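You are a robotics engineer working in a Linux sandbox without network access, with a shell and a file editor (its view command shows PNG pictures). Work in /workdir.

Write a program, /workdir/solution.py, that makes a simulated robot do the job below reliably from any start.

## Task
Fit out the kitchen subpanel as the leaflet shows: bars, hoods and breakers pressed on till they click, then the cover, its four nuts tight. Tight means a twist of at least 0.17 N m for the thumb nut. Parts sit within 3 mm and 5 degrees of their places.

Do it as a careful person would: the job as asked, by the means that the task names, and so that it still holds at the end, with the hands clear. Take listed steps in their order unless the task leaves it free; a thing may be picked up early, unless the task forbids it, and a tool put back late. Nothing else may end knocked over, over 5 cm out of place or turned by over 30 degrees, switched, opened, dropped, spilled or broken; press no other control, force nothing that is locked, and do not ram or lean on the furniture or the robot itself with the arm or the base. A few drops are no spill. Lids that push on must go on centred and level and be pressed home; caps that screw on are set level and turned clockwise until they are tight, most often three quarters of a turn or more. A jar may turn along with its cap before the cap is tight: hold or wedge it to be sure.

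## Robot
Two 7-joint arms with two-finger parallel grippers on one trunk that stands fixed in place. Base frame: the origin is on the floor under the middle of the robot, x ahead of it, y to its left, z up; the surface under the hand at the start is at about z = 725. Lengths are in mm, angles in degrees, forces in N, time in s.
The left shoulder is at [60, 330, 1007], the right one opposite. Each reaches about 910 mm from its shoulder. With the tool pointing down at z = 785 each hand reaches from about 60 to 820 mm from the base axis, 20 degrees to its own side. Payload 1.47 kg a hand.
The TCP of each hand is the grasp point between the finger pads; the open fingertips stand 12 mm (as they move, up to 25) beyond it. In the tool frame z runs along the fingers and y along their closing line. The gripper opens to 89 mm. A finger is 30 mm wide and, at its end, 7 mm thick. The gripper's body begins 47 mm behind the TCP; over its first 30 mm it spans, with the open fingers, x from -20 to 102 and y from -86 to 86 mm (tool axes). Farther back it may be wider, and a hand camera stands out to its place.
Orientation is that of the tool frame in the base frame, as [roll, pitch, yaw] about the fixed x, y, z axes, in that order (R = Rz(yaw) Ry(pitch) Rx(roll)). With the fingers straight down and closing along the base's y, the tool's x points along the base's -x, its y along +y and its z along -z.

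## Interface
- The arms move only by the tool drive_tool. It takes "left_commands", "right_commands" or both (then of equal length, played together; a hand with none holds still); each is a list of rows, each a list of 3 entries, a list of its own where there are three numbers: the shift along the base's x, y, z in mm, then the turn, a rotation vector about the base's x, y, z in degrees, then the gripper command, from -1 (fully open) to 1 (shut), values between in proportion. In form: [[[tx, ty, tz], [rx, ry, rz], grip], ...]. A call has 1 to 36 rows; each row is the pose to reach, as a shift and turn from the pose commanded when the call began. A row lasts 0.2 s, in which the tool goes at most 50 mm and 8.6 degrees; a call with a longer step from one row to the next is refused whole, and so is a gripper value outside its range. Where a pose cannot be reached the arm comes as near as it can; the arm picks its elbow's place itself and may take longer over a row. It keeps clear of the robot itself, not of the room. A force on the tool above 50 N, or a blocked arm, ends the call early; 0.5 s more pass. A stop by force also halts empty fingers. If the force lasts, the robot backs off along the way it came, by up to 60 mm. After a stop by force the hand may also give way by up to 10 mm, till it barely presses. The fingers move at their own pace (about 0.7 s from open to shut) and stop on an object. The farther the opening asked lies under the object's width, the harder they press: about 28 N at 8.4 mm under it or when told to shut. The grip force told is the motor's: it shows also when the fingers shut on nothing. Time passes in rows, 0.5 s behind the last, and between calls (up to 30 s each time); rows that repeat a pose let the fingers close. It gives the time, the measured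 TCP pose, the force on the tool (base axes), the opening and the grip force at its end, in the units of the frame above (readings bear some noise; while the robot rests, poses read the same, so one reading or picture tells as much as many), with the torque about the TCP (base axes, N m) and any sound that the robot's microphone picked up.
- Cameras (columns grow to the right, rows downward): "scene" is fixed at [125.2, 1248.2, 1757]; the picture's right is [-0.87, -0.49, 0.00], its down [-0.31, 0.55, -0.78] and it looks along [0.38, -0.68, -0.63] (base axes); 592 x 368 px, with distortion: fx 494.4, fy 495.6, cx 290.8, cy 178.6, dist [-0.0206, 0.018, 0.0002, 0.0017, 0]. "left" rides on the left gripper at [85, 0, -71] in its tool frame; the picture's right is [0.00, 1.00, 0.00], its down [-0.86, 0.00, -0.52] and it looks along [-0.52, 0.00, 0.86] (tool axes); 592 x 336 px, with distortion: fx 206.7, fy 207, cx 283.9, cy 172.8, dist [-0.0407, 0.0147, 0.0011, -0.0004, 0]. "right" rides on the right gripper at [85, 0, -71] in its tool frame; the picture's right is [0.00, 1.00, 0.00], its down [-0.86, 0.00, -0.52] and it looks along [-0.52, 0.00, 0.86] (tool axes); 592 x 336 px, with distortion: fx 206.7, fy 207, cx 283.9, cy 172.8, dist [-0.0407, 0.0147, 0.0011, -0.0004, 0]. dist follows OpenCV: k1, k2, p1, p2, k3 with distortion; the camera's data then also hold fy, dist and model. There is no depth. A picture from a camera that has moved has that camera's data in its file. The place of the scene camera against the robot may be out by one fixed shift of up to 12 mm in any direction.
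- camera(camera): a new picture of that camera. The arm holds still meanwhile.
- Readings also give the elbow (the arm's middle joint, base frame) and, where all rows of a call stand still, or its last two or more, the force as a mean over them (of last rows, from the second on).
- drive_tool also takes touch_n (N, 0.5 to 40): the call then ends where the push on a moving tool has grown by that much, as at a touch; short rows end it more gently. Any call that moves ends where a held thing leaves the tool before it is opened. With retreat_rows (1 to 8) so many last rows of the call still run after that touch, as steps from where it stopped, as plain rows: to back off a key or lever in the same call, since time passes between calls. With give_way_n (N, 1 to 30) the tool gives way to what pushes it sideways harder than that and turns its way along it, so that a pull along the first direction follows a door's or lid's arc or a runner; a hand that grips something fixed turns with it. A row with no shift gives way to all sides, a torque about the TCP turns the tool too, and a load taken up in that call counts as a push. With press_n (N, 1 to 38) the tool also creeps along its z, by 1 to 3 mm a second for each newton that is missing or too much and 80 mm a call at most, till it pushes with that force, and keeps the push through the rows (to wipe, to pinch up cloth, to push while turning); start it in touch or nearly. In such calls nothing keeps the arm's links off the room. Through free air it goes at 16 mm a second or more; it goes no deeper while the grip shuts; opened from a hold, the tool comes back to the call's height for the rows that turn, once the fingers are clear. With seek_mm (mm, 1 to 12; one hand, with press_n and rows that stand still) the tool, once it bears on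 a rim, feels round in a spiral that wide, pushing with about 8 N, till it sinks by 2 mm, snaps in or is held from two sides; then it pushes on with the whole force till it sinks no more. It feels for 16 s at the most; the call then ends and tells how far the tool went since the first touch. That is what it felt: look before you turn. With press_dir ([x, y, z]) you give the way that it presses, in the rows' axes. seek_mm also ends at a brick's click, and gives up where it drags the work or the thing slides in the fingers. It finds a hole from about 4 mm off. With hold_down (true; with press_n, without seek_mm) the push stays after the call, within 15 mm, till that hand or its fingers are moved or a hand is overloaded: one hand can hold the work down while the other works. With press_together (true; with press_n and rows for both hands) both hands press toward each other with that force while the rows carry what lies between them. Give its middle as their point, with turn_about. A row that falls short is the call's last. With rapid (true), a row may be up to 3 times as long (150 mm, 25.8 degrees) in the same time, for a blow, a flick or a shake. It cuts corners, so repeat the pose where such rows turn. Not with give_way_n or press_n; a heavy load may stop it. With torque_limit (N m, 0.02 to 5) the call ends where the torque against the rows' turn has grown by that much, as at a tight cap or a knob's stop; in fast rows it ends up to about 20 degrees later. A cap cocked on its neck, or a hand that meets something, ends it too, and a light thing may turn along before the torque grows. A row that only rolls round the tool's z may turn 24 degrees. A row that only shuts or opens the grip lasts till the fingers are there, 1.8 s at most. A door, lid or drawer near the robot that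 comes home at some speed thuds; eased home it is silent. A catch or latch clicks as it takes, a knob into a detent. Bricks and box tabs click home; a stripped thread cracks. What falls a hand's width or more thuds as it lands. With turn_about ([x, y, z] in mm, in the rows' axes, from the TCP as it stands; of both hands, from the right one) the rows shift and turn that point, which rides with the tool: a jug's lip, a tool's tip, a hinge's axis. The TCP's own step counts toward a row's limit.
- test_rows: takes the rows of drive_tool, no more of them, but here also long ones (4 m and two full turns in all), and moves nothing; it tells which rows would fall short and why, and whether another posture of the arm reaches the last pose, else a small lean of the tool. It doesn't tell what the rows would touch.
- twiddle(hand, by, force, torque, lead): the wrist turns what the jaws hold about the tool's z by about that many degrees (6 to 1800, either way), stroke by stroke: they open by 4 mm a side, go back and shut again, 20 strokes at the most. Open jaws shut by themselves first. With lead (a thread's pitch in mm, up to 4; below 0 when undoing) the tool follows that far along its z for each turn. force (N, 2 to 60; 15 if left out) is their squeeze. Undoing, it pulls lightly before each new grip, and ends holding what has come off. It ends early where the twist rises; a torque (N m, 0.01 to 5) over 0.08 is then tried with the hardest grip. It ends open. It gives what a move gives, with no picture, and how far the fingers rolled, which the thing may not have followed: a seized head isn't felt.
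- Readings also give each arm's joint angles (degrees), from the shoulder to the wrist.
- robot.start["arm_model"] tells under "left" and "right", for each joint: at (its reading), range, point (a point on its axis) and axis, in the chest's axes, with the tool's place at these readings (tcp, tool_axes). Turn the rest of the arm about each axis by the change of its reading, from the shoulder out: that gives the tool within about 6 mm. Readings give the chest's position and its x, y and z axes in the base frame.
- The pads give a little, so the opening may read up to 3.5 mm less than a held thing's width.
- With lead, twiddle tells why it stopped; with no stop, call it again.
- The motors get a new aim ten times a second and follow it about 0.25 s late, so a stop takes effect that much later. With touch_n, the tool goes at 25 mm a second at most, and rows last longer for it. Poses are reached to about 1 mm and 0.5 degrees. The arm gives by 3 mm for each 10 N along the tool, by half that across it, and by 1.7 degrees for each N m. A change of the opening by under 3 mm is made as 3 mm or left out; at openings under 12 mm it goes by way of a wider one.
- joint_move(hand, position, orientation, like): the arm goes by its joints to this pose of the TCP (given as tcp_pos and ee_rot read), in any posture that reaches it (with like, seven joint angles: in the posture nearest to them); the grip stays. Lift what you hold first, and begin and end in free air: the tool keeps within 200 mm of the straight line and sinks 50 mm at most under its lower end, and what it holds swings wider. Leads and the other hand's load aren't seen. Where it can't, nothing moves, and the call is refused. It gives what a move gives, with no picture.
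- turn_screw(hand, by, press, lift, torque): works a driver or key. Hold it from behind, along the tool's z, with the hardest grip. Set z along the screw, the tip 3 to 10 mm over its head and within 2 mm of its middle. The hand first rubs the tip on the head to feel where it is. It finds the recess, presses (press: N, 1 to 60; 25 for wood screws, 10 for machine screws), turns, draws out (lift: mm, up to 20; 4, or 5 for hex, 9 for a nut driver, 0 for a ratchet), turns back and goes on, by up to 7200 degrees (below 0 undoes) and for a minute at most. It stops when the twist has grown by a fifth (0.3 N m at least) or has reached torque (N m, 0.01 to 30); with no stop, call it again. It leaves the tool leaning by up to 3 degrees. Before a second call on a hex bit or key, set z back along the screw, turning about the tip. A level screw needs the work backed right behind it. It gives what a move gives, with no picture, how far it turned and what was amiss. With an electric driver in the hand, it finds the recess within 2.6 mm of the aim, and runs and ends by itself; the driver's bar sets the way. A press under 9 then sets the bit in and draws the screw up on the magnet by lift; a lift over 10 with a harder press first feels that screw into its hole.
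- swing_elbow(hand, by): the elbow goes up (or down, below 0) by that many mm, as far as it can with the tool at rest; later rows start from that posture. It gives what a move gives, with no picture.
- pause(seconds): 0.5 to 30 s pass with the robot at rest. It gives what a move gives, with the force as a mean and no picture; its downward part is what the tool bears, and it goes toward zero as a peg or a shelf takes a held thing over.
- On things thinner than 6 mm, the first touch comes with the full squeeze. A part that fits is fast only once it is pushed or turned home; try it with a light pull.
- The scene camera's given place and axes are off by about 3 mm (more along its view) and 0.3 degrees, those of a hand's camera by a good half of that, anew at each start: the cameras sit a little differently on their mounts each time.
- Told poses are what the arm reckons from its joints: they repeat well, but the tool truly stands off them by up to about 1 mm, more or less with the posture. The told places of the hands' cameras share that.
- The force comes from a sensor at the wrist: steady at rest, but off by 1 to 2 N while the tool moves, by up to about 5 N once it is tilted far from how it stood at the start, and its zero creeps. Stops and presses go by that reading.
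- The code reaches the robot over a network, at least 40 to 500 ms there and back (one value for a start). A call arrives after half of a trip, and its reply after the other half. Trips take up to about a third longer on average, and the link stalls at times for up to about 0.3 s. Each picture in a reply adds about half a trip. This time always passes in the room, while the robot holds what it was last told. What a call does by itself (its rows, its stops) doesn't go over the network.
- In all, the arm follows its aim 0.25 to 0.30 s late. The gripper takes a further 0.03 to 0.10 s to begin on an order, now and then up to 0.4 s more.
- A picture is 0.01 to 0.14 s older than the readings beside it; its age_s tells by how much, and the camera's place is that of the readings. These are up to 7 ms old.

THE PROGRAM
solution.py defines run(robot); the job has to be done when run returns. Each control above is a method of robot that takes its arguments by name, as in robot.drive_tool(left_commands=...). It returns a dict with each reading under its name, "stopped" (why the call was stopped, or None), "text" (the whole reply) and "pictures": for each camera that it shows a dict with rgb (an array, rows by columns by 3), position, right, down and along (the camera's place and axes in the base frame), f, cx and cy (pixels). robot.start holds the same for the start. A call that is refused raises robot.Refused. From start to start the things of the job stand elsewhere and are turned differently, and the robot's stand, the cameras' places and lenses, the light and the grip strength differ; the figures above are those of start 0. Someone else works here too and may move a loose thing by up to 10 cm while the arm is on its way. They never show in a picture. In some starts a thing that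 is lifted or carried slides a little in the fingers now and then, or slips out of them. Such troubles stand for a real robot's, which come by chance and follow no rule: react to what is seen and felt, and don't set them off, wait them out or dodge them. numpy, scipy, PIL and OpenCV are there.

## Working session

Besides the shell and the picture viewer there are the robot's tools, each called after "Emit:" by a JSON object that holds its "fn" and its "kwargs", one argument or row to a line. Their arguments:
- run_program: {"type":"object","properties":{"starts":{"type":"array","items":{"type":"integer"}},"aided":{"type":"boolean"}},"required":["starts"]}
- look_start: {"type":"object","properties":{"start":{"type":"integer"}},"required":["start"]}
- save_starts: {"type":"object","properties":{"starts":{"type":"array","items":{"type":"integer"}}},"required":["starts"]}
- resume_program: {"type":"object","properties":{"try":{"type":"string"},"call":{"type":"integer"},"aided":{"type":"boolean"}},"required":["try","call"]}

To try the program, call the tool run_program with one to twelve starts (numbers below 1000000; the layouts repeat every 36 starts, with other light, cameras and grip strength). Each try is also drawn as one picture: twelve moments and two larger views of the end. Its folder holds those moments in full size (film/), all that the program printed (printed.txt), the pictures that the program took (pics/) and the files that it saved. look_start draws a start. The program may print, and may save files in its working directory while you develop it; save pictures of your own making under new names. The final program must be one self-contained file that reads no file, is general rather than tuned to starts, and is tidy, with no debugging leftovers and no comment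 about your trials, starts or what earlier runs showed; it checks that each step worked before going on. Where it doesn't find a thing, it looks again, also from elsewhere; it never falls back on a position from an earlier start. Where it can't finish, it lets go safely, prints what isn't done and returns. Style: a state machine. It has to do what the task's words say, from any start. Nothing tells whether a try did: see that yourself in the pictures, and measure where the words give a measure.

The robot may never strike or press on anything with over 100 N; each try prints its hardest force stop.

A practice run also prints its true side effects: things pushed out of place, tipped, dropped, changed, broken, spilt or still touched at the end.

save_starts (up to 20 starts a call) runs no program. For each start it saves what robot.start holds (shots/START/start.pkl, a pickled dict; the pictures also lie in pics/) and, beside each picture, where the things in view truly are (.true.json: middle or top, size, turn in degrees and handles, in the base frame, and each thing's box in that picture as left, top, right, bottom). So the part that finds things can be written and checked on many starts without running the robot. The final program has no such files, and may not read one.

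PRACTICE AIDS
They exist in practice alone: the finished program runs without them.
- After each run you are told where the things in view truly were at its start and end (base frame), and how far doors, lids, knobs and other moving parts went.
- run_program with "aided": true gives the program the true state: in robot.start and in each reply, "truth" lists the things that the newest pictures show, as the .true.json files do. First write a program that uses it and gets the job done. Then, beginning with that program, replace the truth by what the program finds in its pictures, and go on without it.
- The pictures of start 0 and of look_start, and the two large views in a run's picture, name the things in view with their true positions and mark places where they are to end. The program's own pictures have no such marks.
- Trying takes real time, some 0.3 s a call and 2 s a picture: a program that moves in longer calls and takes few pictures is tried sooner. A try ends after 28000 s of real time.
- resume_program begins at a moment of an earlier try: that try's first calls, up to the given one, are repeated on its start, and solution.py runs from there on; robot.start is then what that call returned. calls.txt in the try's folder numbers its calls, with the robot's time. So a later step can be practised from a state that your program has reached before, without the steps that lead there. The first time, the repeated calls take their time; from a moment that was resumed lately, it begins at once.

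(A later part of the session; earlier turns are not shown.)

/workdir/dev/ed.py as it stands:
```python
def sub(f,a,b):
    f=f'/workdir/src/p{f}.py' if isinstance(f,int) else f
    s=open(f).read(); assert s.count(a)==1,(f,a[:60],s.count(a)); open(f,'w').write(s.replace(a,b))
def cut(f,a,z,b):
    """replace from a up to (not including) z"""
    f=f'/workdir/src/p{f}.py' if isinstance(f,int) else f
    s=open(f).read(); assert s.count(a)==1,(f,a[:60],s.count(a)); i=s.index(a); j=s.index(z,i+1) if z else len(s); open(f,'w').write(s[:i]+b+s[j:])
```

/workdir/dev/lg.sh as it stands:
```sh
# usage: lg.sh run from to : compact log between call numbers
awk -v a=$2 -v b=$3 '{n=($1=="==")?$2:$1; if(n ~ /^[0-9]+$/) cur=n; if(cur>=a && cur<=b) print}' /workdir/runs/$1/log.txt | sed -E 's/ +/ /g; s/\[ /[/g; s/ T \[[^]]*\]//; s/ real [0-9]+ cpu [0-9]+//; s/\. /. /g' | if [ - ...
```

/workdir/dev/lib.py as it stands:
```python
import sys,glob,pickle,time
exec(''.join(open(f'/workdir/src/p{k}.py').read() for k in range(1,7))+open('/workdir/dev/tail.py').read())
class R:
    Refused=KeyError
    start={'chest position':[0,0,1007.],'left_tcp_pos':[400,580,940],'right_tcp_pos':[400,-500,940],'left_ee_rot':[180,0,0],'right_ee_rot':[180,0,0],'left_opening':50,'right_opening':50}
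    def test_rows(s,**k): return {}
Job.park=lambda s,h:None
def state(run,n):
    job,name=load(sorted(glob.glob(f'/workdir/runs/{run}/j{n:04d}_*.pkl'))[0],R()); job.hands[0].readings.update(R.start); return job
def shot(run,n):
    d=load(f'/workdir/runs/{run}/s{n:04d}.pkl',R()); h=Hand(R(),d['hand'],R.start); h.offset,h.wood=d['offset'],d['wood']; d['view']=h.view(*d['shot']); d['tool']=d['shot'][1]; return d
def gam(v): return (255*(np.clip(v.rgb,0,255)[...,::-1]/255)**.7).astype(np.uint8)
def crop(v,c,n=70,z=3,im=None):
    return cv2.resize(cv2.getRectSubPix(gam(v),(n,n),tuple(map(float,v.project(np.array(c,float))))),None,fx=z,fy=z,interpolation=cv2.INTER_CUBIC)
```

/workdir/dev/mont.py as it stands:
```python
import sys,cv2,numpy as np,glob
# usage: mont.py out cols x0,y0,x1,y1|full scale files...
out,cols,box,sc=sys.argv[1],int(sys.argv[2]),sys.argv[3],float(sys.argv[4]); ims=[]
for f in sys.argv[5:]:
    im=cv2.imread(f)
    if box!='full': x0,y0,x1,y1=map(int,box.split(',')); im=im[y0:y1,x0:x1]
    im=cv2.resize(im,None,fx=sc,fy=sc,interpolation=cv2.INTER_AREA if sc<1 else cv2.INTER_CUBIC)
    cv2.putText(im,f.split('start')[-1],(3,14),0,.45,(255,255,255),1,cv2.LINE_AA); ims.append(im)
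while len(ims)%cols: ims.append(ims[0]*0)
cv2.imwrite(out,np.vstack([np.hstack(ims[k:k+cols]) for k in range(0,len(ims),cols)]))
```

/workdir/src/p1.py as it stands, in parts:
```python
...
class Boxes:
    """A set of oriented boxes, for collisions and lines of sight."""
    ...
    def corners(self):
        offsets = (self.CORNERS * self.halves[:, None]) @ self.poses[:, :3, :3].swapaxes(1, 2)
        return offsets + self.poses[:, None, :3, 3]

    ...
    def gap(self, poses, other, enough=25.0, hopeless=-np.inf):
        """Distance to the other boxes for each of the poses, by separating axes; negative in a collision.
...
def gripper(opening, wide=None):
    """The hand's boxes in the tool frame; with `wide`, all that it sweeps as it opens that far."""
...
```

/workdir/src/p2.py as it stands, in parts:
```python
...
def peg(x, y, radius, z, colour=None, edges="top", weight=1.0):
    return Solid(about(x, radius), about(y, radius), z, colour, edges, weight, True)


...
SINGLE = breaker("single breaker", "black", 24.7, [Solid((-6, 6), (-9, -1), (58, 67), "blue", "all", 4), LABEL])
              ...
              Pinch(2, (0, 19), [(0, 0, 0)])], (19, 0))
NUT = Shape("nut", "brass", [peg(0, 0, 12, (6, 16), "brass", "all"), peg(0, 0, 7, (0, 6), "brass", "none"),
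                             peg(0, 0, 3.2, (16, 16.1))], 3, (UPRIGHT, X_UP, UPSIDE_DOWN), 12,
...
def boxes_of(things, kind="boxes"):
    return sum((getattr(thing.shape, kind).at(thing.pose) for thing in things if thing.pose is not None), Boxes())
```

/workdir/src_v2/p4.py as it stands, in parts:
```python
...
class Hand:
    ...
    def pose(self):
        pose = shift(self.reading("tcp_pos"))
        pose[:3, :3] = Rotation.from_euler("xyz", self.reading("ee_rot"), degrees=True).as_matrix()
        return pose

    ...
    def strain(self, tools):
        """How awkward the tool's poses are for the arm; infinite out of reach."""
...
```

```bash
cd /workdir; PYTHONPATH=dev python3 - <<'E'
from ed import *
sub(2,'peg(0, 0, 12, (6, 16), "brass", "all")','peg(0, 0, 11.55, (6, 16), "brass", "all")')
E
bash dev/lg.sh 021_start103 236 277 "" 200; echo ...; bash dev/lg.sh 021_start103 332 375 "" 200
```

```text
236 t436 l drive1 [637.6 127. 812.8] F [0.4 -0.1 0. ] o 56.4 
237 t438 l drive3 [635.7 127.4 840.4] F [0.2 0.1 0. ] o 56.4 
== 237 choose
238 t442 l drive17 [399.7 580.4 939. ] F [0.1 -0.1 0.1] o 56.4 
239 t444 l joint0 [400.2 580. 939.2] F [0.2 0. -0.2] o 56.4 
PLAN single breaker right cost 10.5 w76 at [493. 49.4 747.1] tilt 0 up [-1. 0. 0.] -> HO [508.2 89.4 846.3] g2 [5. 0. 71.4] (11.199999999999989, -35, 16) [638.4 173.9 812.4] tilt 0 up [0. 0. 1.]
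== 241 pick
242 t449 r drive16 [492.9 49.6 833.3] F [-0.1 0.3 -0.2] o 88.8 
 align a0243_single met 0.64 moved [-0.1 -0.5 -0.5] [0. -0. -0.4] err yaw 26.19 
244 t453 r drive18 {T4.0} [493.1 48.5 746.4] F [-0.1 0.7 0.5] o 88.8 
245 t455 r drive1 [493.1 49.3 747.4] F [-0.1 0.4 2.8] o 76.0 
 align a0246_single met 0.53 moved [0.4 0.3 0.2] [-0. 0.1 0. ] err yaw -5.47 
== 246 hand_over
247 t458 r drive14 [508.8 91.5 862.5] F [0.3 1.1 -1.3] o 76.0 
 align a0248_single met 0.54 moved [0.2 0.3 1.5] [0.1 1.1 -0.1] err yaw 60.25 
249 t461 l drive12 [580.8 214.4 984.8] F [0.6 1.3 -1.3] o 56.4 
250 t463 l drive4 [556.1 173.2 935.4] F [0.5 1.4 -1.4] o 56.4 
 align a0251_single met 0.67 moved [-0.4 -2.2 -1.7] [0.1 -1.7 0. ] err yaw 60.34 
252 t466 l drive13 {T4.0} [532.9 136. 891.7] F [0.6 1.4 -1.1] o 56.4 
253 t468 l drive1 [532.9 136.9 892. ] F [0.6 1.5 -1.2] o 44.0 
254 t469 r drive1 [509.1 91.5 862.9] F [0.8 1.6 0.5] o 88.4 
 align a0255_single met 0.55 moved [-1. 0.7 0.1] [0. -0. 0.] err yaw 60.58 
256 t471 r drive6 [470.3 24.2 941.4] F [0.4 1.2 0.5] o 88.4 
== 256 insert
257 t474 r drive15 [400.6 -500.3 939.4] F [0.2 0.5 -0.1] o 88.4 
258 t478 r joint0 [399.8 -500. 939.8] F [0.1 0.4 -0.1] o 88.4 
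259 t483 l drive23 [639.7 172.5 892.7] F [0.1 -0.1 -1.2] o 44.0 
 align a0260_single met 0.54 moved [-0.4 0.4 -0.5] [0. -1.2 0. ] err yaw -91.61 
 align a0260_enclosure met 0.73 moved [-0. -0. -0.7] [0. -0. -0.1] err yaw -91.83 
261 t486 l drive4 {T4.0} [639.4 173.7 876. ] F [0. 0. -1.3] o 44.0 
 align a0262_single met 0.51 moved [-0.1 -0.1 -0. ] [0. 0.5 0. ] err yaw -92.12 
 align a0262_enclosure met 0.73 moved [0.2 0.3 -0.4] [0. -0. -0.1] err yaw -91.92 
263 t489 l drive14 {T4.0} [640.2 173. 825.3] F [0.3 0.1 0. ] o 44.0 TOUCH13
264 t491 l drive5 {P6 G1} [640. 172.9 825.3] F [-1. 0.5 4.2] o 44.0 
265 t500 l drive5 {P10 S4} [640.2 174.2 825.2] F [-0.5 0. 1.1] o 44.0 went: [0.2, 1.0, 0.0] | heard: pop | STOP: it sank and bears again, or is held from two sides; the commanded pose is now the measu
266 t502 l drive4 [639.8 174.4 876. ] F [0. 0. -1.2] o 44.0 
 align a0267_single met 0.52 moved [-0.2 0.4 -1.2] [0. 0. 0.] err yaw -92.33 
 align a0267_enclosure met 0.72 moved [-0. 0.6 -0.6] [0. -0. -0.] err yaw -91.94 
268 t505 l drive15 {T4.0} [641. 173.3 825. ] F [0.6 0.2 0. ] o 44.0 TOUCH14
269 t507 l drive5 {P6 G1} [640.8 173.2 825. ] F [-0.5 0.3 4.3] o 44.0 
270 t515 l drive5 {P10 S4} [641.9 174. 824.9] F [0.6 -0.3 0.4] o 44.0 went: [1.1, 0.7, 0.0] | STOP: it sank and bears again, or is held from two sides; the commanded pose is now the measured one
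271 t517 l drive3 [641.9 174.4 874.6] F [0.1 -0.3 -1.2] o 44.0 
 align a0272_single met 0.49 moved [0.2 0. -1. ] [0. 2.9 -0. ] err yaw -92.24 
 align a0272_enclosure met 0.73 moved [-0. 0.1 -0.7] [0. -0. -0.] err yaw -91.97 
273 t520 l drive15 {T4.0} [640.8 171.7 824.9] F [-0.2 -0.4 0.4] o 44.0 TOUCH14
274 t522 l drive5 {P6 G1} [640.5 171.6 824.9] F [-0.8 0.2 4.3] o 44.0 
275 t538 l drive5 {P10 S4} [639.6 168.7 824.5] F [0.8 -2.1 6.6] o 44.0 went: [-0.8, -2.9, -0.2]
276 t540 l drive3 [638. 170.6 867.8] F [0.1 -0.1 -1. ] o 44.0 
!! Setback in insert: the single breaker doesn't go into its seat
== 276 recover
277 t541 l drive2 [637.8 170.7 890. ] F [0.2 -0.2 -1.2] o 44.0 
...
333 t637 r drive19 {T4.0} [605.5 -245.6 749.8] F [-0.6 0.2 -0.3] o 88.4 
334 t639 r drive1 [605.4 -245.5 749.9] F [-0.2 0.2 -0.4] o 76.0 
 align a0335_single met 0.63 moved [-0.4 0.2 0.1] [-0. 0.3 0. ] err yaw 9.84 
== 335 hand_over
336 t644 r drive21 [509.4 92.7 864.8] F [0.3 0.8 -1.2] o 76.0 
 align a0337_single met 0.54 moved [1. 0.3 1.2] [-0. 0.5 0.1] err yaw 59.81 
338 t647 l drive12 [571.3 200.5 1006. ] F [0.7 1. -1.2] o 56.4 
339 t649 l drive4 [551.3 164.4 950.9] F [0.4 1.1 -1.1] o 56.4 
 align a0340_single met 0.65 moved [-0.2 -1.8 -1.4] [0.1 -1. 0. ] err yaw 59.91 
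341 t652 l drive13 {T4.0} [531.2 133.1 903.7] F [0.7 1.2 -1. ] o 56.4 
342 t654 l drive1 [531.1 133.1 903.8] F [0.6 1.5 -0.6] o 44.0 
343 t655 r drive1 [509.8 92.7 865. ] F [0.4 0.9 0.3] o 88.4 
 align a0344_single met 0.60 moved [0.2 0.1 0.2] [0. -0.2 0. ] err yaw 59.99 
345 t657 r drive6 [476.2 35.2 952.1] F [0.6 1. 0.1] o 88.4 
== 345 insert
346 t660 r drive15 [400.1 -499.9 940.7] F [0. 0.5 0. ] o 88.4 
347 t664 r joint0 [400. -499.8 940.3] F [-0.2 0.4 -0.4] o 88.8 
348 t669 l drive22 [639.7 153.8 896.8] F [0.1 0.1 -1.1] o 44.0 
 align a0349_single met 0.54 moved [-0.5 0.8 -1.5] [-0. -0.6 0. ] err yaw -92.14 
 align a0349_enclosure met 0.67 moved [-1.3 1. -0.4] [-0. -0. 0.2] err yaw -91.88 
350 t672 l drive4 {T4.0} [638.5 155.4 879. ] F [-0.2 0. -1.2] o 44.0 
 align a0351_single met 0.55 moved [0.1 -0.1 0.1] [-0. 0.1 0. ] err yaw -92.07 
 align a0351_enclosure met 0.64 moved [0.6 -0.4 -0.2] [0. -0. -0.] err yaw -91.90 
352 t674 l drive11 {T4.0} [639.9 153.7 873.5] F [0.7 -0.3 0.2] o 44.0 TOUCH4
353 t675 l drive5 {P6 G1} [639.9 153.8 873.5] F [0.5 0.3 4.2] o 44.0 
354 t676 l drive1 [639.2 154.3 875.2] F [-0.1 0. -1.4] o 44.0 
 align a0355_single met 0.54 moved [-0.1 0.4 -0.1] [0. -0.1 0. ] err yaw -91.98 
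 align a0355_enclosure met 0.66 moved [-0.7 0.3 -0.3] [0. -0. 0.] err yaw -91.90 
356 t679 l drive11 {T4.0} [640.1 154.3 829.7] F [0.4 0.1 0.6] o 44.0 TOUCH11
== 356 push
357 t680 l drive1 [640.1 154.3 829.8] F [0.2 0. 0.1] o 54.4 
358 t682 l drive3 [639.5 155.2 855.2] F [0.2 -0.1 0.2] o 54.4 
359 t683 l drive2 [637.8 154.2 833.3] F [0.2 0.3 0. ] o 54.4 
360 t684 l drive6 {T4.0} [638.6 154.1 824.1] F [0.1 0.4 0.9] o 54.4 TOUCH4
361 t686 l drive5 {P12 G1} [638. 154.3 822.7] F [-3. 1.6 11. ] o 55.6 
362 t688 l drive5 {P22 G1} [635.1 154.2 815.2] F [-1.6 -0.4 13.6] o 66.8 
363 t690 l drive5 {P30 G1} [637.5 154. 817. ] F [2.2 0. 25.4] o 62.0 
364 t692 l drive5 {P38 G1} [641.3 153.9 817.8] F [2.5 -0.3 36.1] o 57.6 
365 t693 l drive2 [641. 153.9 817.4] F [0.9 0.5 40.7] o 58.4 
366 t695 l drive2 [640.6 153.6 815.9] F [-2.9 2.1 43.9] o 61.6 
367 t696 l drive2 [641. 153.5 816.1] F [1.4 1.1 43.5] o 60.4 
368 t697 l drive2 [640.5 153.8 814.9] F [-2.5 3. 44.8] o 62.8 
369 t699 l drive2 {P35.8 G1} [641.5 153.5 815.4] F [5.2 -0.8 35.6] o 60.8 
370 t700 l drive2 {P26.799999999999997 G1} [642.6 153.8 816. ] F [8.7 -2.3 28.3] o 58.8 
371 t702 l drive2 {P17.799999999999997 G1} [643.5 154. 816.4] F [6.9 -1.3 20.3] o 57.2 
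372 t703 l drive2 {P8.799999999999997 G1} [643.6 154.1 816.5] F [6.4 -2.6 10.9] o 56.8 
373 t705 l drive4 {P1.5 G1} [644.9 154.2 817.6] F [1.7 0.2 0.3] o 54.8 STOP: the held thing left the tool; the commanded pose is now the measured one
!! Setback in push: the single breaker doesn't click
== 373 recover
374 t706 l drive3 [644.8 153.6 850.2] F [0.4 0.5 -0.2] o 54.4 
== 374 survey
375 t708 l joint0 [398.8 580.7 941.1] F [0.3 0.3 0.1] o 54.4 
```

```bash
cd /workdir; python3 dev/mont.py v/m.png 3 330,150,850,670 0.85 runs/021_start103/a0{243,246,251,260,267,332}_single.jpg; bash dev/lg.sh 021_start103 277 331 "" 160 | grep -E "heard|PLAN|TOUCH|\{P"
```

```text
280 t548 l drive22 {T4.0} [457.2 148.1 795.1] F [0.4 0.1 0.1] o 44.0 TOUCH22
PLAN single breaker left cost 7.5 w44 at [448. 154.5 796.4] tilt 0 up [0. 0. 1.] -> (11.199999999999989, -35, 16) [639.1 173.5 812.4] tilt 0 up [0. 0. 1.]
319 t614 l drive14 {T4.0} [639.6 171.2 813.4] F [-0.2 -1. -0.1] o 44.0 TOUCH14
320 t615 l drive5 {P12 G1} [639.5 170.9 813.2] F [0.3 -0.7 8.4] o 44.0 
321 t617 l drive5 {P22 G1} [639.7 170.7 813.3] F [-0.8 -0.3 18.7] o 44.0 
322 t619 l drive5 {P30 G1} [639.4 170.7 812.1] F [-1.4 0.7 26.7] o 44.0 heard: snap
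323 t620 l drive2 {P17.7 G1} [639.3 170.7 812.1] F [4.4 -1.3 16.5] o 44.0 
324 t621 l drive2 {P8.7 G1} [639.3 170.7 812.1] F [4. -1.3 10.2] o 44.0 
325 t622 l drive4 {P1.5 G1} [639.4 170.7 812.1] F [1.2 -0.4 2.8] o 44.0 
PLAN single breaker right cost 17.4 w76 at [606.4 -244.6 749.6] tilt 15 up [-1. 0. 0.] -> HO [509.8 92.3 843.4] g2 [-0. 0. 75.4] (36.599999999999994, -35, 16) [
```

View /workdir/v/m.png

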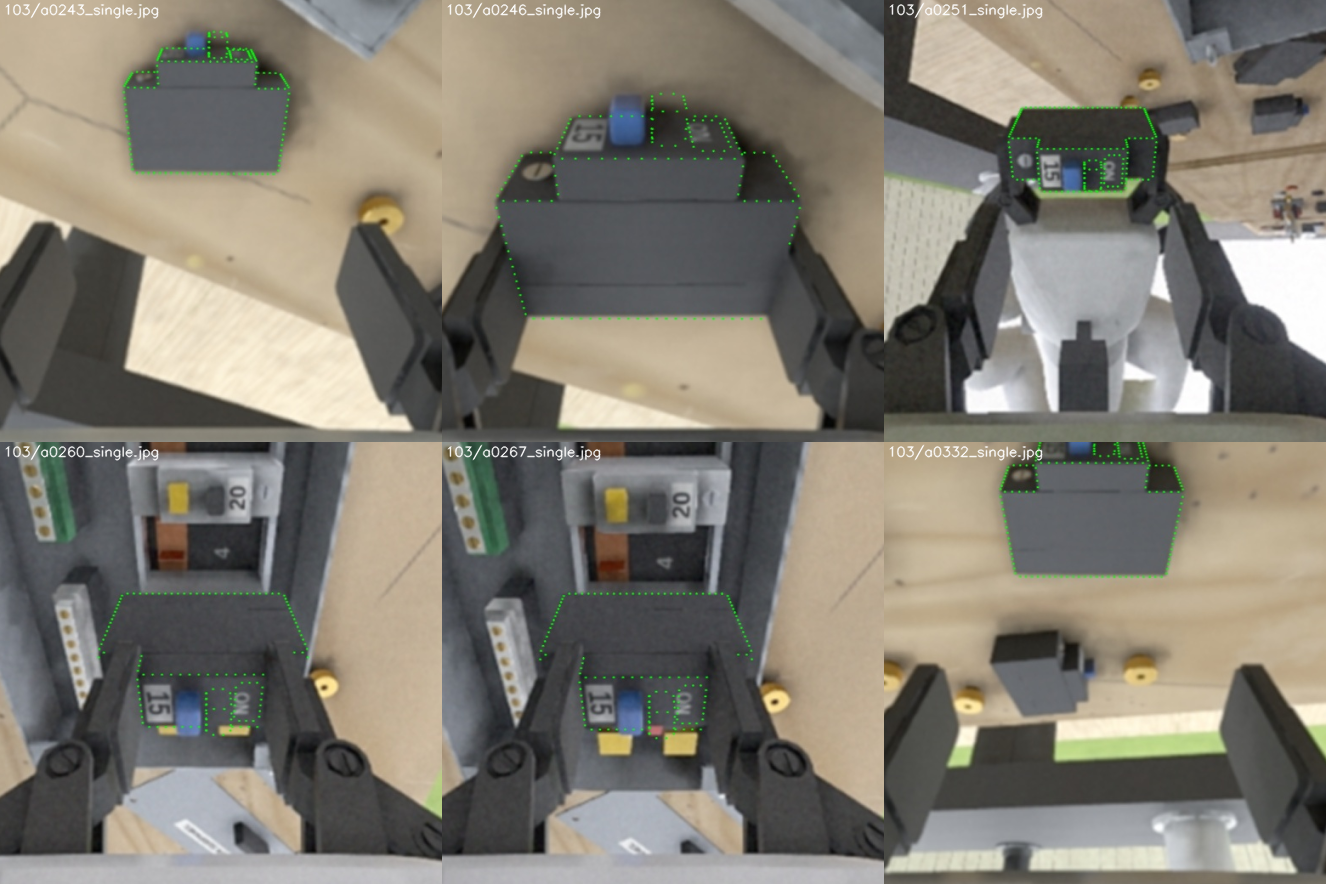

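```bash
cd /workdir; for f in runs/0{18,20,21}_*/log.txt; do echo "$f snaps $(grep -o 'snap' $f | wc -l) pops $(grep -c 'heard:.*pop' $f) other $(grep -o 'heard: [a-z, ]*' $f | grep -v -E 'snap|pop' | sort | uniq -c | tr '\n' ' ')"; done; grep -n "heard" runs/021_start103/log.txt | sed -E 's/ q \[[^]]*\]//; s/ T \[[^]]*\]//' | cut -c1-200; grep -l "heard:.*pop" runs/*/log.txt runs/*/printed.txt; sed -n 260,270p runs/021_start103/calls.txt | cut -c1-300
```

```text
runs/018_start0/log.txt snaps 11 pops 0 other 
runs/018_start13/log.txt snaps 11 pops 0 other 
runs/018_start16/log.txt snaps 11 pops 0 other       1 heard: thud  
runs/018_start20/log.txt snaps 6 pops 0 other 
runs/020_start12/log.txt snaps 0 pops 0 other 
runs/020_start14/log.txt snaps 0 pops 0 other 
runs/020_start15/log.txt snaps 1 pops 0 other 
runs/020_start17/log.txt snaps 3 pops 0 other 
runs/021_start100/log.txt snaps 11 pops 0 other 
runs/021_start101/log.txt snaps 10 pops 0 other 
runs/021_start102/log.txt snaps 11 pops 0 other       2 heard: thud  
runs/021_start103/log.txt snaps 11 pops 1 other 
runs/021_start104/log.txt snaps 11 pops 0 other 
runs/021_start105/log.txt snaps 11 pops 0 other 
runs/021_start106/log.txt snaps 13 pops 2 other       1 heard: thud  
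runs/021_start107/log.txt snaps 11 pops 0 other 
65:64 t111 l drive5 {'press_n': 22, 'give_way_n': 1} [732.1 252.2 791.5] F [-1.6  0.4 19.1] o 18.0 heard: snap
104:96 t170 l drive5 {'press_n': 22, 'give_way_n': 1} [726.6 119.5 791.7] F [-0.6  0.1 19.4] o 18.0 heard: snap
130:115 t206 l drive5 {'press_n': 30, 'give_way_n': 1} [670.3 302.7 788.9] F [-0.4  0.5 28. ] o 22.8 heard: snap
159:137 t260 l drive5 {'press_n': 30, 'give_way_n': 1} [625.9 304.9 788.3] F [-0.6  0.  28.1] o 23.2 heard: snap
200:171 t321 l drive5 {'press_n': 38, 'give_way_n': 1} [641.6 241.6 810.4] F [ 0.   0.8 32.4] o 44.0 heard: snap
236:201 t373 l drive14 {'touch_n': 4.0} [640.1 198.7 813.7] F [ 0.1 -1.3 -0.1] o 44.0 heard: snap | stopped in row 14 (left hand): the force on the tool changed by as much as was asked; the commanded 
275:232 t431 l drive5 {'press_n': 30, 'give_way_n': 1} [637.7 127.  812.8] F [-2.6  0.7 27.8] o 44.0 heard: snap
314:265 t500 l drive5 {'press_n': 10, 'seek_mm': 4} [640.2 174.2 825.2] F [-0.5  0.   1.1] o 44.0 the left tool went since the first touch: [0.2, 1.0, 0.0] | heard: pop | stopped in row 5 (left hand):
374:322 t619 l drive5 {'press_n': 30, 'give_way_n': 1} [639.4 170.7 812.1] F [-1.4  0.7 26.7] o 44.0 heard: snap
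526:480 t898 l drive5 {'press_n': 22, 'give_way_n': 1} [640.6 152.5 807.9] F [-1.2  1.4 22.3] o 53.6 heard: snap
564:511 t958 l drive5 {'press_n': 30, 'give_way_n': 1} [637.   99.  811.6] F [-1.4  1.2 29. ] o 44.0 heard: snap
603:543 t1018 l drive5 {'press_n': 22, 'give_way_n': 1} [636.   71.6 812.4] F [ 0.6 -1.  19.2] o 44.0 heard: snap
runs/013_start0/log.txt
runs/021_start103/log.txt
runs/021_start106/log.txt
260 483.3 s camera
261 485.7 s drive_tool
262 485.8 s camera
263 489.1 s drive_tool
264 490.8 s drive_tool
265 500.2 s drive_tool
266 501.6 s drive_tool
267 501.7 s camera
268 505.1 s drive_tool
269 506.8 s drive_tool
270 515.4 s drive_tool
```

```bash
cd /workdir; grep -E "^(PLAN|strays|!!|   stray)|heard" runs/021_start106/log.txt | sed -E 's/ q \[[^]]*\]//; s/ T \[[^]]*\]//; s/ +/ /g' | cut -c1-210 | head -48; bash dev/lg.sh 021_start103 197 207 "" 200
```

```text
PLAN enclosure left cost 0.7 w3 at [575.4 152. 796.5] tilt 0 up [0. 0. 1.] -> None [565.4 182. 796.5] tilt 0 up [0. 0. 1.]
PLAN neutral bar left cost 7.0 w10 at [512.8 102.3 765.4] tilt 0 up [0. 0. 1.] -> (-55, 53, 34) [713.6 242.3 799.4] tilt 0 up [0. 0. 1.]
51 t91 l drive5 {'press_n': 30, 'give_way_n': 1} [713.5 242.3 799.6] F [-1.4 -0.3 27.4] o 9.9 heard: snap
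PLAN ground bar right cost 14.8 w72 at [494.2 252.2 751.3] tilt 15 up [ 0. -1. 0.] -> HO [520. 101.7 863.6] g2 [-0. 0. 32.] (65, 53, 34) [724.2 123.2 791. ] tilt 0 up [0. 0. 1.]
65 t116 r drive21 [497.4 231.4 849.2] F [ 0.2 0.2 -0.2] o 0.0 heard: thud | stopped in row 8 (right hand): the held thing left the tool; the commanded pose is now the measured one
!! Setback in hand_over: stopped in row 8 (right hand): the held thing left the tool; the commanded pose is now the measured one
PLAN ground bar right cost 9.7 w0 at [528.3 224.7 764.1] tilt 15 up [0. 1. 0.] -> None [493.4 221.1 764.1] tilt 15 up [0. 1. 0.]
PLAN ground bar left cost 10.3 w0 at [529.8 223.4 763.3] tilt 21 up [0. 1. 0.] -> None [494.9 219.8 763.3] tilt 21 up [0. 1. 0.]
PLAN ground bar left cost 16.7 w72 at [531. 227. 753.] tilt 30 up [0. 1. 0.] -> None [ 617.2 -199.6 753. ] tilt 30 up [0. 1. 0.]
PLAN ground bar right cost 10.4 w72 at [ 626.2 -204.9 747.9] tilt 0 up [0. 1. 0.] -> HO [ 520. -227.4 862.6] g2 [-0. 0. 32.] (65, 53, 34) [725.9 124.3 791. ] tilt 0 up [0. 0. 1.]
!! Setback in insert: the ground bar slipped out
 stray ground bar merit 2.19 [706.2 110.5 746.9] err 
strays [('ground bar', array([76.8, 31.9, 21.9]), array([706.2, 110.5, 746.9]), array([-0.3, 1. , -0.1]))] missing 0
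PLAN ground bar left cost 23.2 w0 at [698.6 106.2 788.7] tilt 21 up [-0.3 1. -0.1] -> None [695. 141. 788.7] tilt 21 up [-0.3 1. -0.1]
!! Setback in drag: the fingertips missed the ground bar
 stray ground bar merit 2.40 [706.6 112. 744.3] err 
strays [('ground bar', array([75.5, 32.5, 19.3]), array([706.6, 112. , 744.3]), array([-0., 1., -0.]))] missing 0
PLAN ground bar left cost 26.3 w0 at [697.6 112. 777.8] tilt 0 up [-0. 1. -0.] -> None [698.7 102. 777.8] tilt 0 up [-0. 1. -0.]
 stray ground bar merit 2.04 [706.4 114.7 749.7] err 
strays [('ground bar', array([72.7, 33.4, 24.7]), array([706.4, 114.7, 749.7]), array([-0.4, 0.9, 0.1]))] missing 0
PLAN ground bar left cost 34.0 w26 at [700.4 137.6 783.8] tilt 21 up [-0.4 0.9 0.1] -> None [ 635.5 -188.5 765.5] tilt 46 up [-0. 1. 0.]
!! Setback in fish: the fallen ground bar doesn't come out
 stray ground bar merit 1.94 [705.3 110.9 738.5] err 
strays [('ground bar', array([76.1, 32. , 13.5]), array([705.3, 110.9, 738.5]), array([0. , 1. , 0.2]))] missing 0
PLAN ground bar left cost 20.6 w68 at [705.4 110.2 755. ] tilt 0 up [0. 1. 0.2] -> None [ 561.7 -181.8 750.3] tilt 9 up [-0. 1. 0.]
PLAN ground bar right cost 10.0 w72 at [ 569.3 -188.8 744.9] tilt 0 up [0. 1. 0.] -> HO [ 520. -227.4 862.6] g2 [-0. 0. 32.] (65, 53, 34) [725.2 124. 791. ] tilt 0 up [0. 0. 1.]
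490 t963 l drive5 {'press_n': 22, 'give_way_n': 1} [724.8 123.1 790.9] F [-0.6 -0.2 19.8] o 18.0 heard: snap
PLAN hood left cost 4.7 w23 at [452.3 205.2 752.9] tilt 0 up [0. 0. 1.] -> (-116, -11, 35.5) [643.3 297.3 788.4] tilt 0 up [0. 0. 1.]
509 t996 l drive5 {'press_n': 30, 'give_way_n': 1} [645.3 297.1 788.5] F [-1.3 0.2 28.5] o 23.1 heard: snap
PLAN hood left cost 5.9 w23 at [438.6 251.7 752.9] tilt 0 up [0. 0. 1.] -> (-116, -59, 35.5) [602.2 292.5 788.4] tilt 0 up [0. 0. 1.]
530 t1045 l drive5 {'press_n': 22, 'give_way_n': 1} [604.5 292.8 788.8] F [-1.1 -0.1 20. ] o 23.1 heard: snap
PLAN double breaker right cost 12.1 w46 at [785.3 -82.7 764.1] tilt 30 up [1. 0. 0.] -> None [ 588.7 -199.7 764.1] tilt 30 up [1. 0. 0.]
PLAN double breaker right cost 7.3 w76 at [ 637.2 -193. 759.5] tilt 15 up [1. 0. 0.] -> HO [ 530.2 -237.7 843.4] g2 [-5. 0. 71.4] (-52.3, -35, 16) [624.9 236.4 812.4] tilt 0 up [0. 0. 1.]
574 t1131 l drive5 {'press_n': 30, 'give_way_n': 1} [626.6 235.3 812.8] F [-0.9 0.2 28.1] o 44.0 heard: snap
PLAN ground fault breaker right cost 10.7 w76 at [ 578.6 -334.3 753.5] tilt 15 up [1. 0. 0.] -> HO [ 530.2 -237.7 843.4] g2 [ 5. 0. 71.4] (-14.200000000000003, -35, 16) [630.8 188.1 812.4] tilt 0 up [0. 0. 1.]
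605 t1187 l drive5 {'press_n': 22, 'give_way_n': 1} [631.3 187.6 812. ] F [-3.9 1.2 19.4] o 44.0 heard: snap
PLAN ground fault breaker right cost 9.7 w76 at [563.1 -70.9 757.4] tilt 15 up [1. 0. 0.] -> HO [509.8 92.4 843.4] g2 [-0. 0. 71.4] (62.0, -35, 16) [637.6 117. 812.4] tilt 0 up [0. 0. 1.]
636 t1243 l drive5 {'press_n': 22, 'give_way_n': 1} [638.1 118.2 811.6] F [-1.1 0.3 19.3] o 44.0 heard: snap
PLAN single breaker right cost 10.5 w76 at [ 477. -206.9 747.1] tilt 0 up [1. 0. 0.] -> HO [ 531.8 -240.5 846.3] g2 [ 5. 0. 71.4] (11.199999999999989, -35, 16) [633.1 164.3 812.4] tilt 0 up [0. 0. 1.]
!! Setback in hand_over: stopped in row 6 (right hand): the held thing left the tool; the commanded pose is now the measured one
PLAN single breaker right cost 10.6 w76 at [ 480.6 -208.6 747.1] tilt 0 up [1. 0. 0.] -> HO [ 531.8 -240.5 846.3] g2 [ 5. 0. 71.4] (11.199999999999989, -35, 16) [633.5 164. 812.4] tilt 0 up [0. 0. 1.]
!! Setback in hand_over: stopped in row 5 (right hand): the held thing left the tool; the commanded pose is now the measured one
PLAN single breaker right cost 10.5 w76 at [ 517.5 -202.9 753.5] tilt 15 up [1. 0. 0.] -> HO [ 530.2 -237.7 843.4] g2 [ 5. 0. 71.4] (11.199999999999989, -35, 16) [633.6 163.8 812.4] tilt 0 up [0. 0. 1.]
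737 t1411 l drive5 {'press_n': 22, 'give_way_n': 1} [633.8 162.6 812.2] F [ 0.7 -0.6 19.5] o 44.0 heard: snap
PLAN single breaker right cost 17.7 w76 at [ 780. -218. 749.6] tilt 15 up [1. 0. 0.] -> HO [ 530.2 -237.7 843.4] g2 [-0. 0. 75.4] (36.599999999999994, -35, 16) [635. 142.2 816.4] tilt 0 up [0. 0. 1.]
771 t1475 l drive5 {'press_n': 22, 'give_way_n': 1} [637.2 141.6 809.6] F [-0.9 0. 21.3] o 52.4 heard: snap
PLAN single breaker right cost 10.8 w76 at [ 456.2 -104. 747.1] tilt 0 up [1. 0. 0.] -> HO [ 531.8 -240.5 846.3] g2 [ 5. 0. 71.4] (87.39999999999998, -35, 16) [640.7 86.4 812.4] tilt 0 up [0. 0. 1.]
802 t1534 l drive5 {'press_n': 22, 'give_way_n': 1} [641.3 86.9 812.4] F [-2.2 0.2 18.5] o 44.0 heard: snap, pop
197 t366 l drive18 [640.3 199.2 893. ] F [0. 0. 0.] o 44.0 
 align a0198_ground met 0.71 moved [-0.4 0.7 0.4] [0. -0.1 -0. ] err yaw -91.77 
 align a0198_enclosure met 0.70 moved [-0.6 0. -0.8] [0. -0. -0.1] err yaw -91.91 
199 t370 l drive4 {T4.0} [640.5 198.9 877.8] F [0.4 0.2 -0.1] o 44.0 
 align a0200_ground met 0.76 moved [-0.3 0.4 0.6] [-0. 0.1 -0. ] err yaw -91.76 
 align a0200_enclosure met 0.68 moved [-0. -0. -0.6] [0. -0. -0.] err yaw -91.93 
201 t373 l drive14 {T4.0} [640.1 198.7 813.7] F [0.1 -1.3 -0.1] o 44.0 heard: snap | TOUCH14
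== 201 press
202 t375 l drive4 {P1.5 G1} [640.1 198.7 813.7] F [-1.4 -1. 3.1] o 44.0 
== 202 leave
203 t376 l drive1 [639.8 199.4 811.2] F [0.1 0.2 -0.2] o 56.4 
204 t378 l drive3 [640.1 198.7 842.2] F [0. 0.1 -0.2] o 56.4 
== 204 choose
205 t382 l drive16 [399.7 580.1 939.8] F [0.1 -0.2 0. ] o 56.4 
206 t384 l joint0 [400.2 579.9 939.2] F [0. 0.1 -0.2] o 56.4 
PLAN ground fault breaker right cost 11.8 w76 at [754.4 -121.6 749.6] tilt 15 up [1. 0. 0.] -> HO [533.3 -243. 849.6] g2 [-0. 0. 71.4] (62.0, -35, 16) [636.9 128.1 812.4] tilt 0 up [0. 0. 1.]
```

```bash
cd /workdir; bash dev/lg.sh 021_start106 794 845 "" 190 | grep -v align; grep -n "heard:.*pop" -B3 -A3 runs/013_start0/log.txt | sed -E 's/ q \[[^]]*\]//; s/ T \[[^]]*\]//; s/ +/ /g' | cut -c1-200
```

```text
794 t1518 r drive12 [401. -499.8 938.9] F [-0.2 0.3 -0.8] o 88.4 
795 t1523 l drive14 [641.2 85.1 893.1] F [0.1 -1.1 1. ] o 44.0 
797 t1526 l drive4 {T4.0} [641.7 85.2 876.4] F [0. -1.1 1.2] o 44.0 
799 t1530 l drive14 {T4.0} [641.7 86.4 818.4] F [-0.1 -1.1 0.9] o 44.0 TOUCH14
800 t1531 l drive5 {P6 G1} [641.7 86.5 813.7] F [-1.6 -0.1 3.9] o 44.0 
== 800 press
801 t1533 l drive5 {P12 G1} [641.8 86.5 813.5] F [-0.3 -0.6 10. ] o 44.0 
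802 t1534 l drive5 {P22 G1} [641.3 86.9 812.4] F [-2.2 0.2 18.5] o 44.0 heard: snap, pop
803 t1536 l drive5 {P30 G1} [641.3 86.9 812.4] F [0.3 -1.4 27.6] o 44.0 heard: snap
804 t1537 l drive2 {P18.6 G1} [641.3 86.9 812.3] F [4.9 -2.9 18.8] o 44.0 
805 t1538 l drive2 {P9.600000000000001 G1} [641.2 86.8 812.3] F [5.7 -2.8 13. ] o 44.0 
806 t1540 l drive4 {P1.5 G1} [641.2 86.8 812.3] F [4.9 -3.2 4.8] o 44.0 
== 806 leave
807 t1541 l drive1 [641.2 86.8 812.2] F [0.2 -1.2 1.1] o 56.3 
808 t1543 l drive3 [639.1 88.5 838.6] F [0.1 -1. 1.1] o 56.3 
== 808 choose
809 t1547 l drive17 [399.5 580.2 940.2] F [0.1 -1.1 1. ] o 56.3 
810 t1549 l joint0 [399.5 580. 939.1] F [0. -1.2 1.1] o 56.3 
PLAN single breaker right cost 11.0 w76 at [443.4 37.4 753.5] tilt 15 up [1. 0. 0.] -> HO [530.2 -237.7 843.4] g2 [5. 0. 71.4] (112.79999999999998, -35, 16) [643.6 61.1 812.4] tilt 0 up [0. 
== 812 pick
813 t1554 r drive15 [443.7 37.6 836.8] F [-0.2 0.1 -0.9] o 88.4 
815 t1558 r drive18 {T4.0} [443.3 36.4 753.3] F [-0.1 0.2 -0.8] o 88.4 
816 t1560 r drive1 [443.1 37.1 753.4] F [-0.1 -0.2 -0.8] o 75.9 
== 817 hand_over
818 t1564 r drive19 [531. -240.2 868.1] F [-0.1 0.1 -2.2] o 75.9 
820 t1569 l drive20 [469.1 -135.5 1005.8] F [0.4 -1.5 0.5] o 56.3 
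821 t1571 l drive4 [490.8 -172.7 950.7] F [0.4 -1.6 0.6] o 56.3 
823 t1574 l drive13 {T4.0} [508.6 -205.9 901.5] F [0.4 -1.9 0.2] o 56.3 
824 t1576 l drive1 [509.3 -204.8 902. ] F [2.4 -0.4 0.5] o 44.0 
825 t1577 r drive1 [531.5 -239.7 867.9] F [-0.1 0.4 -1.3] o 88.4 
827 t1579 r drive6 [565.5 -297.4 955.6] F [0. 0.2 -1.1] o 88.4 
== 827 insert
828 t1582 r drive11 [399.3 -499.9 940.1] F [-0.2 -0.1 -0.7] o 88.4 
829 t1583 r joint0 [400.5 -500.1 940. ] F [-0.1 0.3 -0.9] o 88.4 
830 t1587 l drive13 [645. 62. 892.8] F [0.2 -1.3 0.9] o 44.0 
832 t1590 l drive4 {T4.0} [643.8 60.5 877. ] F [0.1 -1.2 1. ] o 44.0 
834 t1594 l drive14 {T4.0} [644.2 61.1 817.7] F [-0.9 -0.1 0.9] o 44.0 TOUCH14
== 834 press
835 t1596 l drive5 {P12 G1} [644. 61.3 812.8] F [-2.7 1.1 10.1] o 44.0 
836 t1598 l drive5 {P22 G1} [643.6 61.8 811.7] F [-2.4 1.4 19. ] o 44.0 heard: snap, pop
837 t1599 l drive5 {P30 G1} [643.6 62.1 811.7] F [-0.6 -0.2 27.9] o 44.0 heard: snap
838 t1600 l drive2 {P18.9 G1} [643.6 62.1 811.7] F [3.7 -3.5 19.4] o 44.0 
839 t1601 l drive2 {P9.899999999999999 G1} [643.6 62.1 811.7] F [3.9 -2.9 12.4] o 44.0 
840 t1603 l drive4 {P1.5 G1} [643.6 62.1 811.7] F [1.7 -2.6 3.8] o 44.0 
== 840 leave
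841 t1604 l drive1 [642. 63.5 809.3] F [1.4 -1.8 3.3] o 56.3 
842 t1605 l drive3 [641.1 63.5 841.3] F [0.2 -1.2 0.6] o 56.3 
== 842 choose
843 t1610 l drive18 [400.3 580.7 940. ] F [0.2 -1.2 0.7] o 56.3 
PLAN enclosure left cost 0.8 w3 at [563.7 171.6 796.5] tilt 0 up [0. 0. 1.] -> None [513.7 231.6 796.5] tilt 0 up [0. 0. 1.]
== 844 pick
845 t1614 l drive13 [563.4 171.5 842.4] F [0.3 -1.2 0.7] o 15.2 
223-196 t362 l drive2 [642.1 250.8 810.9] F [ 6.7 -2.2 8.9] o 45.1 
224-197 t363 l drive2 [642.1 250.8 810.9] F [ 6.6 -2. 6.5] o 45.1 
225-198 t364 l drive2 [641.5 250.7 811.1] F [ 4.1 -1.1 5.2] o 45.1 
226:199 t365 l drive2 [640.6 250.9 811.3] F [ 5.3 -2.5 1.9] o 45.1 heard: pop
227-200 t366 l drive2 [640.5 250.9 811.3] F [ 2.6 -1.3 2.3] o 45.1 
228-== 200 leave real 549 cpu 19
229-201 t368 l drive1 [640.2 251.1 811.3] F [ 0.2 -0.1 0.2] o 56.3 heard: snap
```

```bash
cd /workdir; bash dev/lg.sh 021_start106 86 135 "" 190 | grep -v -E "^[0-9]+ t[0-9]+ . (joint|drive[0-9]+ \[)" | cut -c1-220; bash dev/lg.sh 021_start100 535 548 "" 190; cat > /tmp/t1.py <<'E'
exec(open('/workdir/dev/lib.py').read())
job=state('021_start101',369)
th=[t for t in job.loose if t.shape is SINGLE][0]
print(job.leaflet.pose, boxes_of([job.leaflet]).corners().round())
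tools=th.pose@np.array([g.pose for g in SINGLE.grasps])
s=job.hands[1].strain(tools)
for k in np.argsort(s)[:3]:
    g=gripper(76,88)
    print(k,[round(Boxes(p,h).gap(tools[k],boxes_of([job.leaflet]))[0],1) for p,h in zip(g.poses,g.halves)])
E
python3 /tmp/t1.py
```

```text
[('enclosur', [667.0, 184.0, 758.0]), ('leaflet', [940.0, 339.0, 857.0]), ('ground b', [543.0, 229.0, 734.0]), ('hood', [432.0, 253.0, 734.0]), ('hood', [452.0, 205.0, 734.0]), ('double b', 
== 90 choose
PLAN ground bar right cost 9.7 w0 at [528.3 224.7 764.1] tilt 15 up [0. 1. 0.] -> None [493.4 221.1 764.1] tilt 15 up [0. 1. 0.]
== 93 pick
 align a0095_ground met 0.67 moved [-1. 0.3 -0. ] [-0. 0. 0.] err yaw -78.86 
96 t171 r drive15 {T4.0} [527.1 225.1 764.7] F [0.1 -0.1 0.8] o 0.0 
== 96 drag
97 t172 r drive3 {T4.0} [527.4 225.4 764.7] F [0.4 0.2 0.4] o 0.0 TOUCH3
98 t174 r drive9 {P5} [492.7 221.3 752.7] F [0.1 0.4 -0.1] o 0.0 
== 100 survey
[('enclosur', [667.0, 184.0, 758.0]), ('leaflet', [940.0, 338.0, 857.0]), ('ground b', [545.0, 229.0, 734.0]), ('hood', [432.0, 253.0, 734.0]), ('hood', [452.0, 205.0, 734.0]), ('double b', 
== 124 choose
PLAN ground bar left cost 10.3 w0 at [529.8 223.4 763.3] tilt 21 up [0. 1. 0.] -> None [494.9 219.8 763.3] tilt 21 up [0. 1. 0.]
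== 127 pick
 align a0129_ground met 0.69 moved [-1. 0.1 0.1] [0. 0. 0.1] err yaw -82.96 
130 t230 l drive18 {T4.0} [528.9 223.8 765. ] F [0.3 -0.4 1.5] o 0.0 
== 130 drag
131 t231 l drive3 {T4.0} [529. 223.7 765. ] F [0.7 -0.6 -0.2] o 0.0 TOUCH2
132 t234 l drive9 {P5} [495.3 220. 752.6] F [1.7 -0.5 2.1] o 0.0 
== 134 survey
535 t1540 r drive12 [399.2 -500.5 940. ] F [-0.2 0.1 0.4] o 35.5 
536 t1541 r joint0 [399.8 -499.8 940.2] F [0.2 -0.2 0.7] o 35.5 
PLAN nut right cost 10.4 w24 at [870.6 -260.5 756.6] tilt 30 up [0. 0. 1.] -> None [527.5 285.4 756.6] tilt 30 up [0. 0. 1.]
== 537 pick
538 t1546 r drive15 [870.4 -259.6 848.5] F [0. -0.8 0.6] o 35.5 
 align a0539_nut met 0.74 moved [-0.2 -0.5 0.1] [-0. 0. 0.] err yaw -174.37 
540 t1550 r drive20 {T4.0} [870.7 -261.7 757.5] F [0.4 -0.2 0.4] o 35.5 
541 t1552 r drive1 [870.7 -261.7 757.6] F [0.5 -0.1 0.8] o 24.8 
 align a0542_nut met 0.60 moved [0.3 0.1 -0. ] [0. 0. 0.] err yaw -174.35 
== 542 put_down
543 t1559 r drive32 [527.6 284.9 852.8] F [0.2 -0.5 0.1] o 24.8 
 align a0544_nut met 0.68 moved [-0.1 -0.9 -0.4] [-0. -0. -0.] err yaw -120.00 
545 t1562 r drive22 {T4.0} [527.9 285.4 805.3] F [0.2 -0.1 0.3] o 0.0 STOP: the held thing left the tool; the commanded pose is now the measured one
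!! Setback in put_down: something lies where the nut was to go
== 545 recover
546 t1563 r drive1 [528. 285.5 805.5] F [0. -0.2 0.6] o 36.0 
547 t1564 r drive3 [527.6 284.8 849. ] F [0.1 -0.3 0.3] o 36.0 
== 547 survey
548 t1566 l joint0 [400. 580.2 939.6] F [0.1 0. -0.2] o 37.2 
[[ -0.    0.9   0.5 843.1]
 [ -1.   -0.   -0.   95.3]
 [  0.   -0.5   0.9 726.5]
 [  0.    0.    0.    1. ]] [[[ 847.  306.  726.]
  [ 998.  304.  988.]
  [ 849.  306.  725.]
  [1000.  304.  987.]
  [ 839. -116.  726.]
  [ 990. -118.  988.]
  [ 842. -116.  725.]
  [ 993. -118.  987.]]

 [[ 849.  306.  725.]
  [1000.  304.  987.]
  [ 977.  304.  652.]
  [1128.  301.  913.]
  [ 842. -116.  725.]
  [ 993. -118.  987.]
  [ 969. -118.  652.]
  [1120. -121.  913.]]]
63 [np.float64(-12.2), np.float64(-7.1), np.float64(4.9), np.float64(8.8), np.float64(25.0), np.float64(25.0), np.float64(25.0), np.float64(25.0), np.float64(25.0), np.float64(25.0), np.float64(25.0), np.float64(25.0), np.float64(25.0), np.float64(25.0), np.float64(15.8)]
87 [np.float64(-15.8), np.float64(-7.1), np.float64(6.1), np.float64(10.1), np.float64(25.0), np.float64(25.0), np.float64(25.0), np.float64(25.0), np.float64(25.0), np.float64(25.0), np.float64(25.0), np.float64(25.0), np.float64(25.0), np.float64(25.0), np.float64(13.4)]
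64 [np.float64(-9.3), np.float64(-10.3), np.float64(2.5), np.float64(6.8), np.float64(25.0), np.float64(25.0), np.float64(25.0), np.float64(25.0), np.float64(25.0), np.float64(25.0), np.float64(25.0), np.float64(25.0), np.float64(25.0), np.float64(25.0), np.float64(13.3)]
```

```bash
cd /workdir; ls runs/021_start102/ | grep -E "^a0(8[5-9]|9[0-7]).*nut|^a1.*nut" | tr '\n' ' '; python3 dev/mont.py v/m.png 5 450,200,730,520 1 $(ls runs/021_start102/a08[5-9]*nut.jpg runs/021_start102/a09[0-6]*nut.jpg runs/021_start102/a10*nut.jpg runs/021_start103/a0[67][0-9]*nut.jpg | awk '!/a06[0-5]/' | head -25)
```

```text
a0860_nut.jpg a0863_nut.jpg a0865_nut.jpg a0897_nut.jpg a0900_nut.jpg a0902_nut.jpg a0934_nut.jpg a0937_nut.jpg a0939_nut.jpg a0971_nut.jpg a0974_nut.jpg a0976_nut.jpg a0978_nut.jpg a1077_nut.jpg a1080_nut.jpg a1082_nut.jpg a1114_nut.jpg a1117_nut.jpg a1119_nut.jpg a1121_nut.jpg 
```

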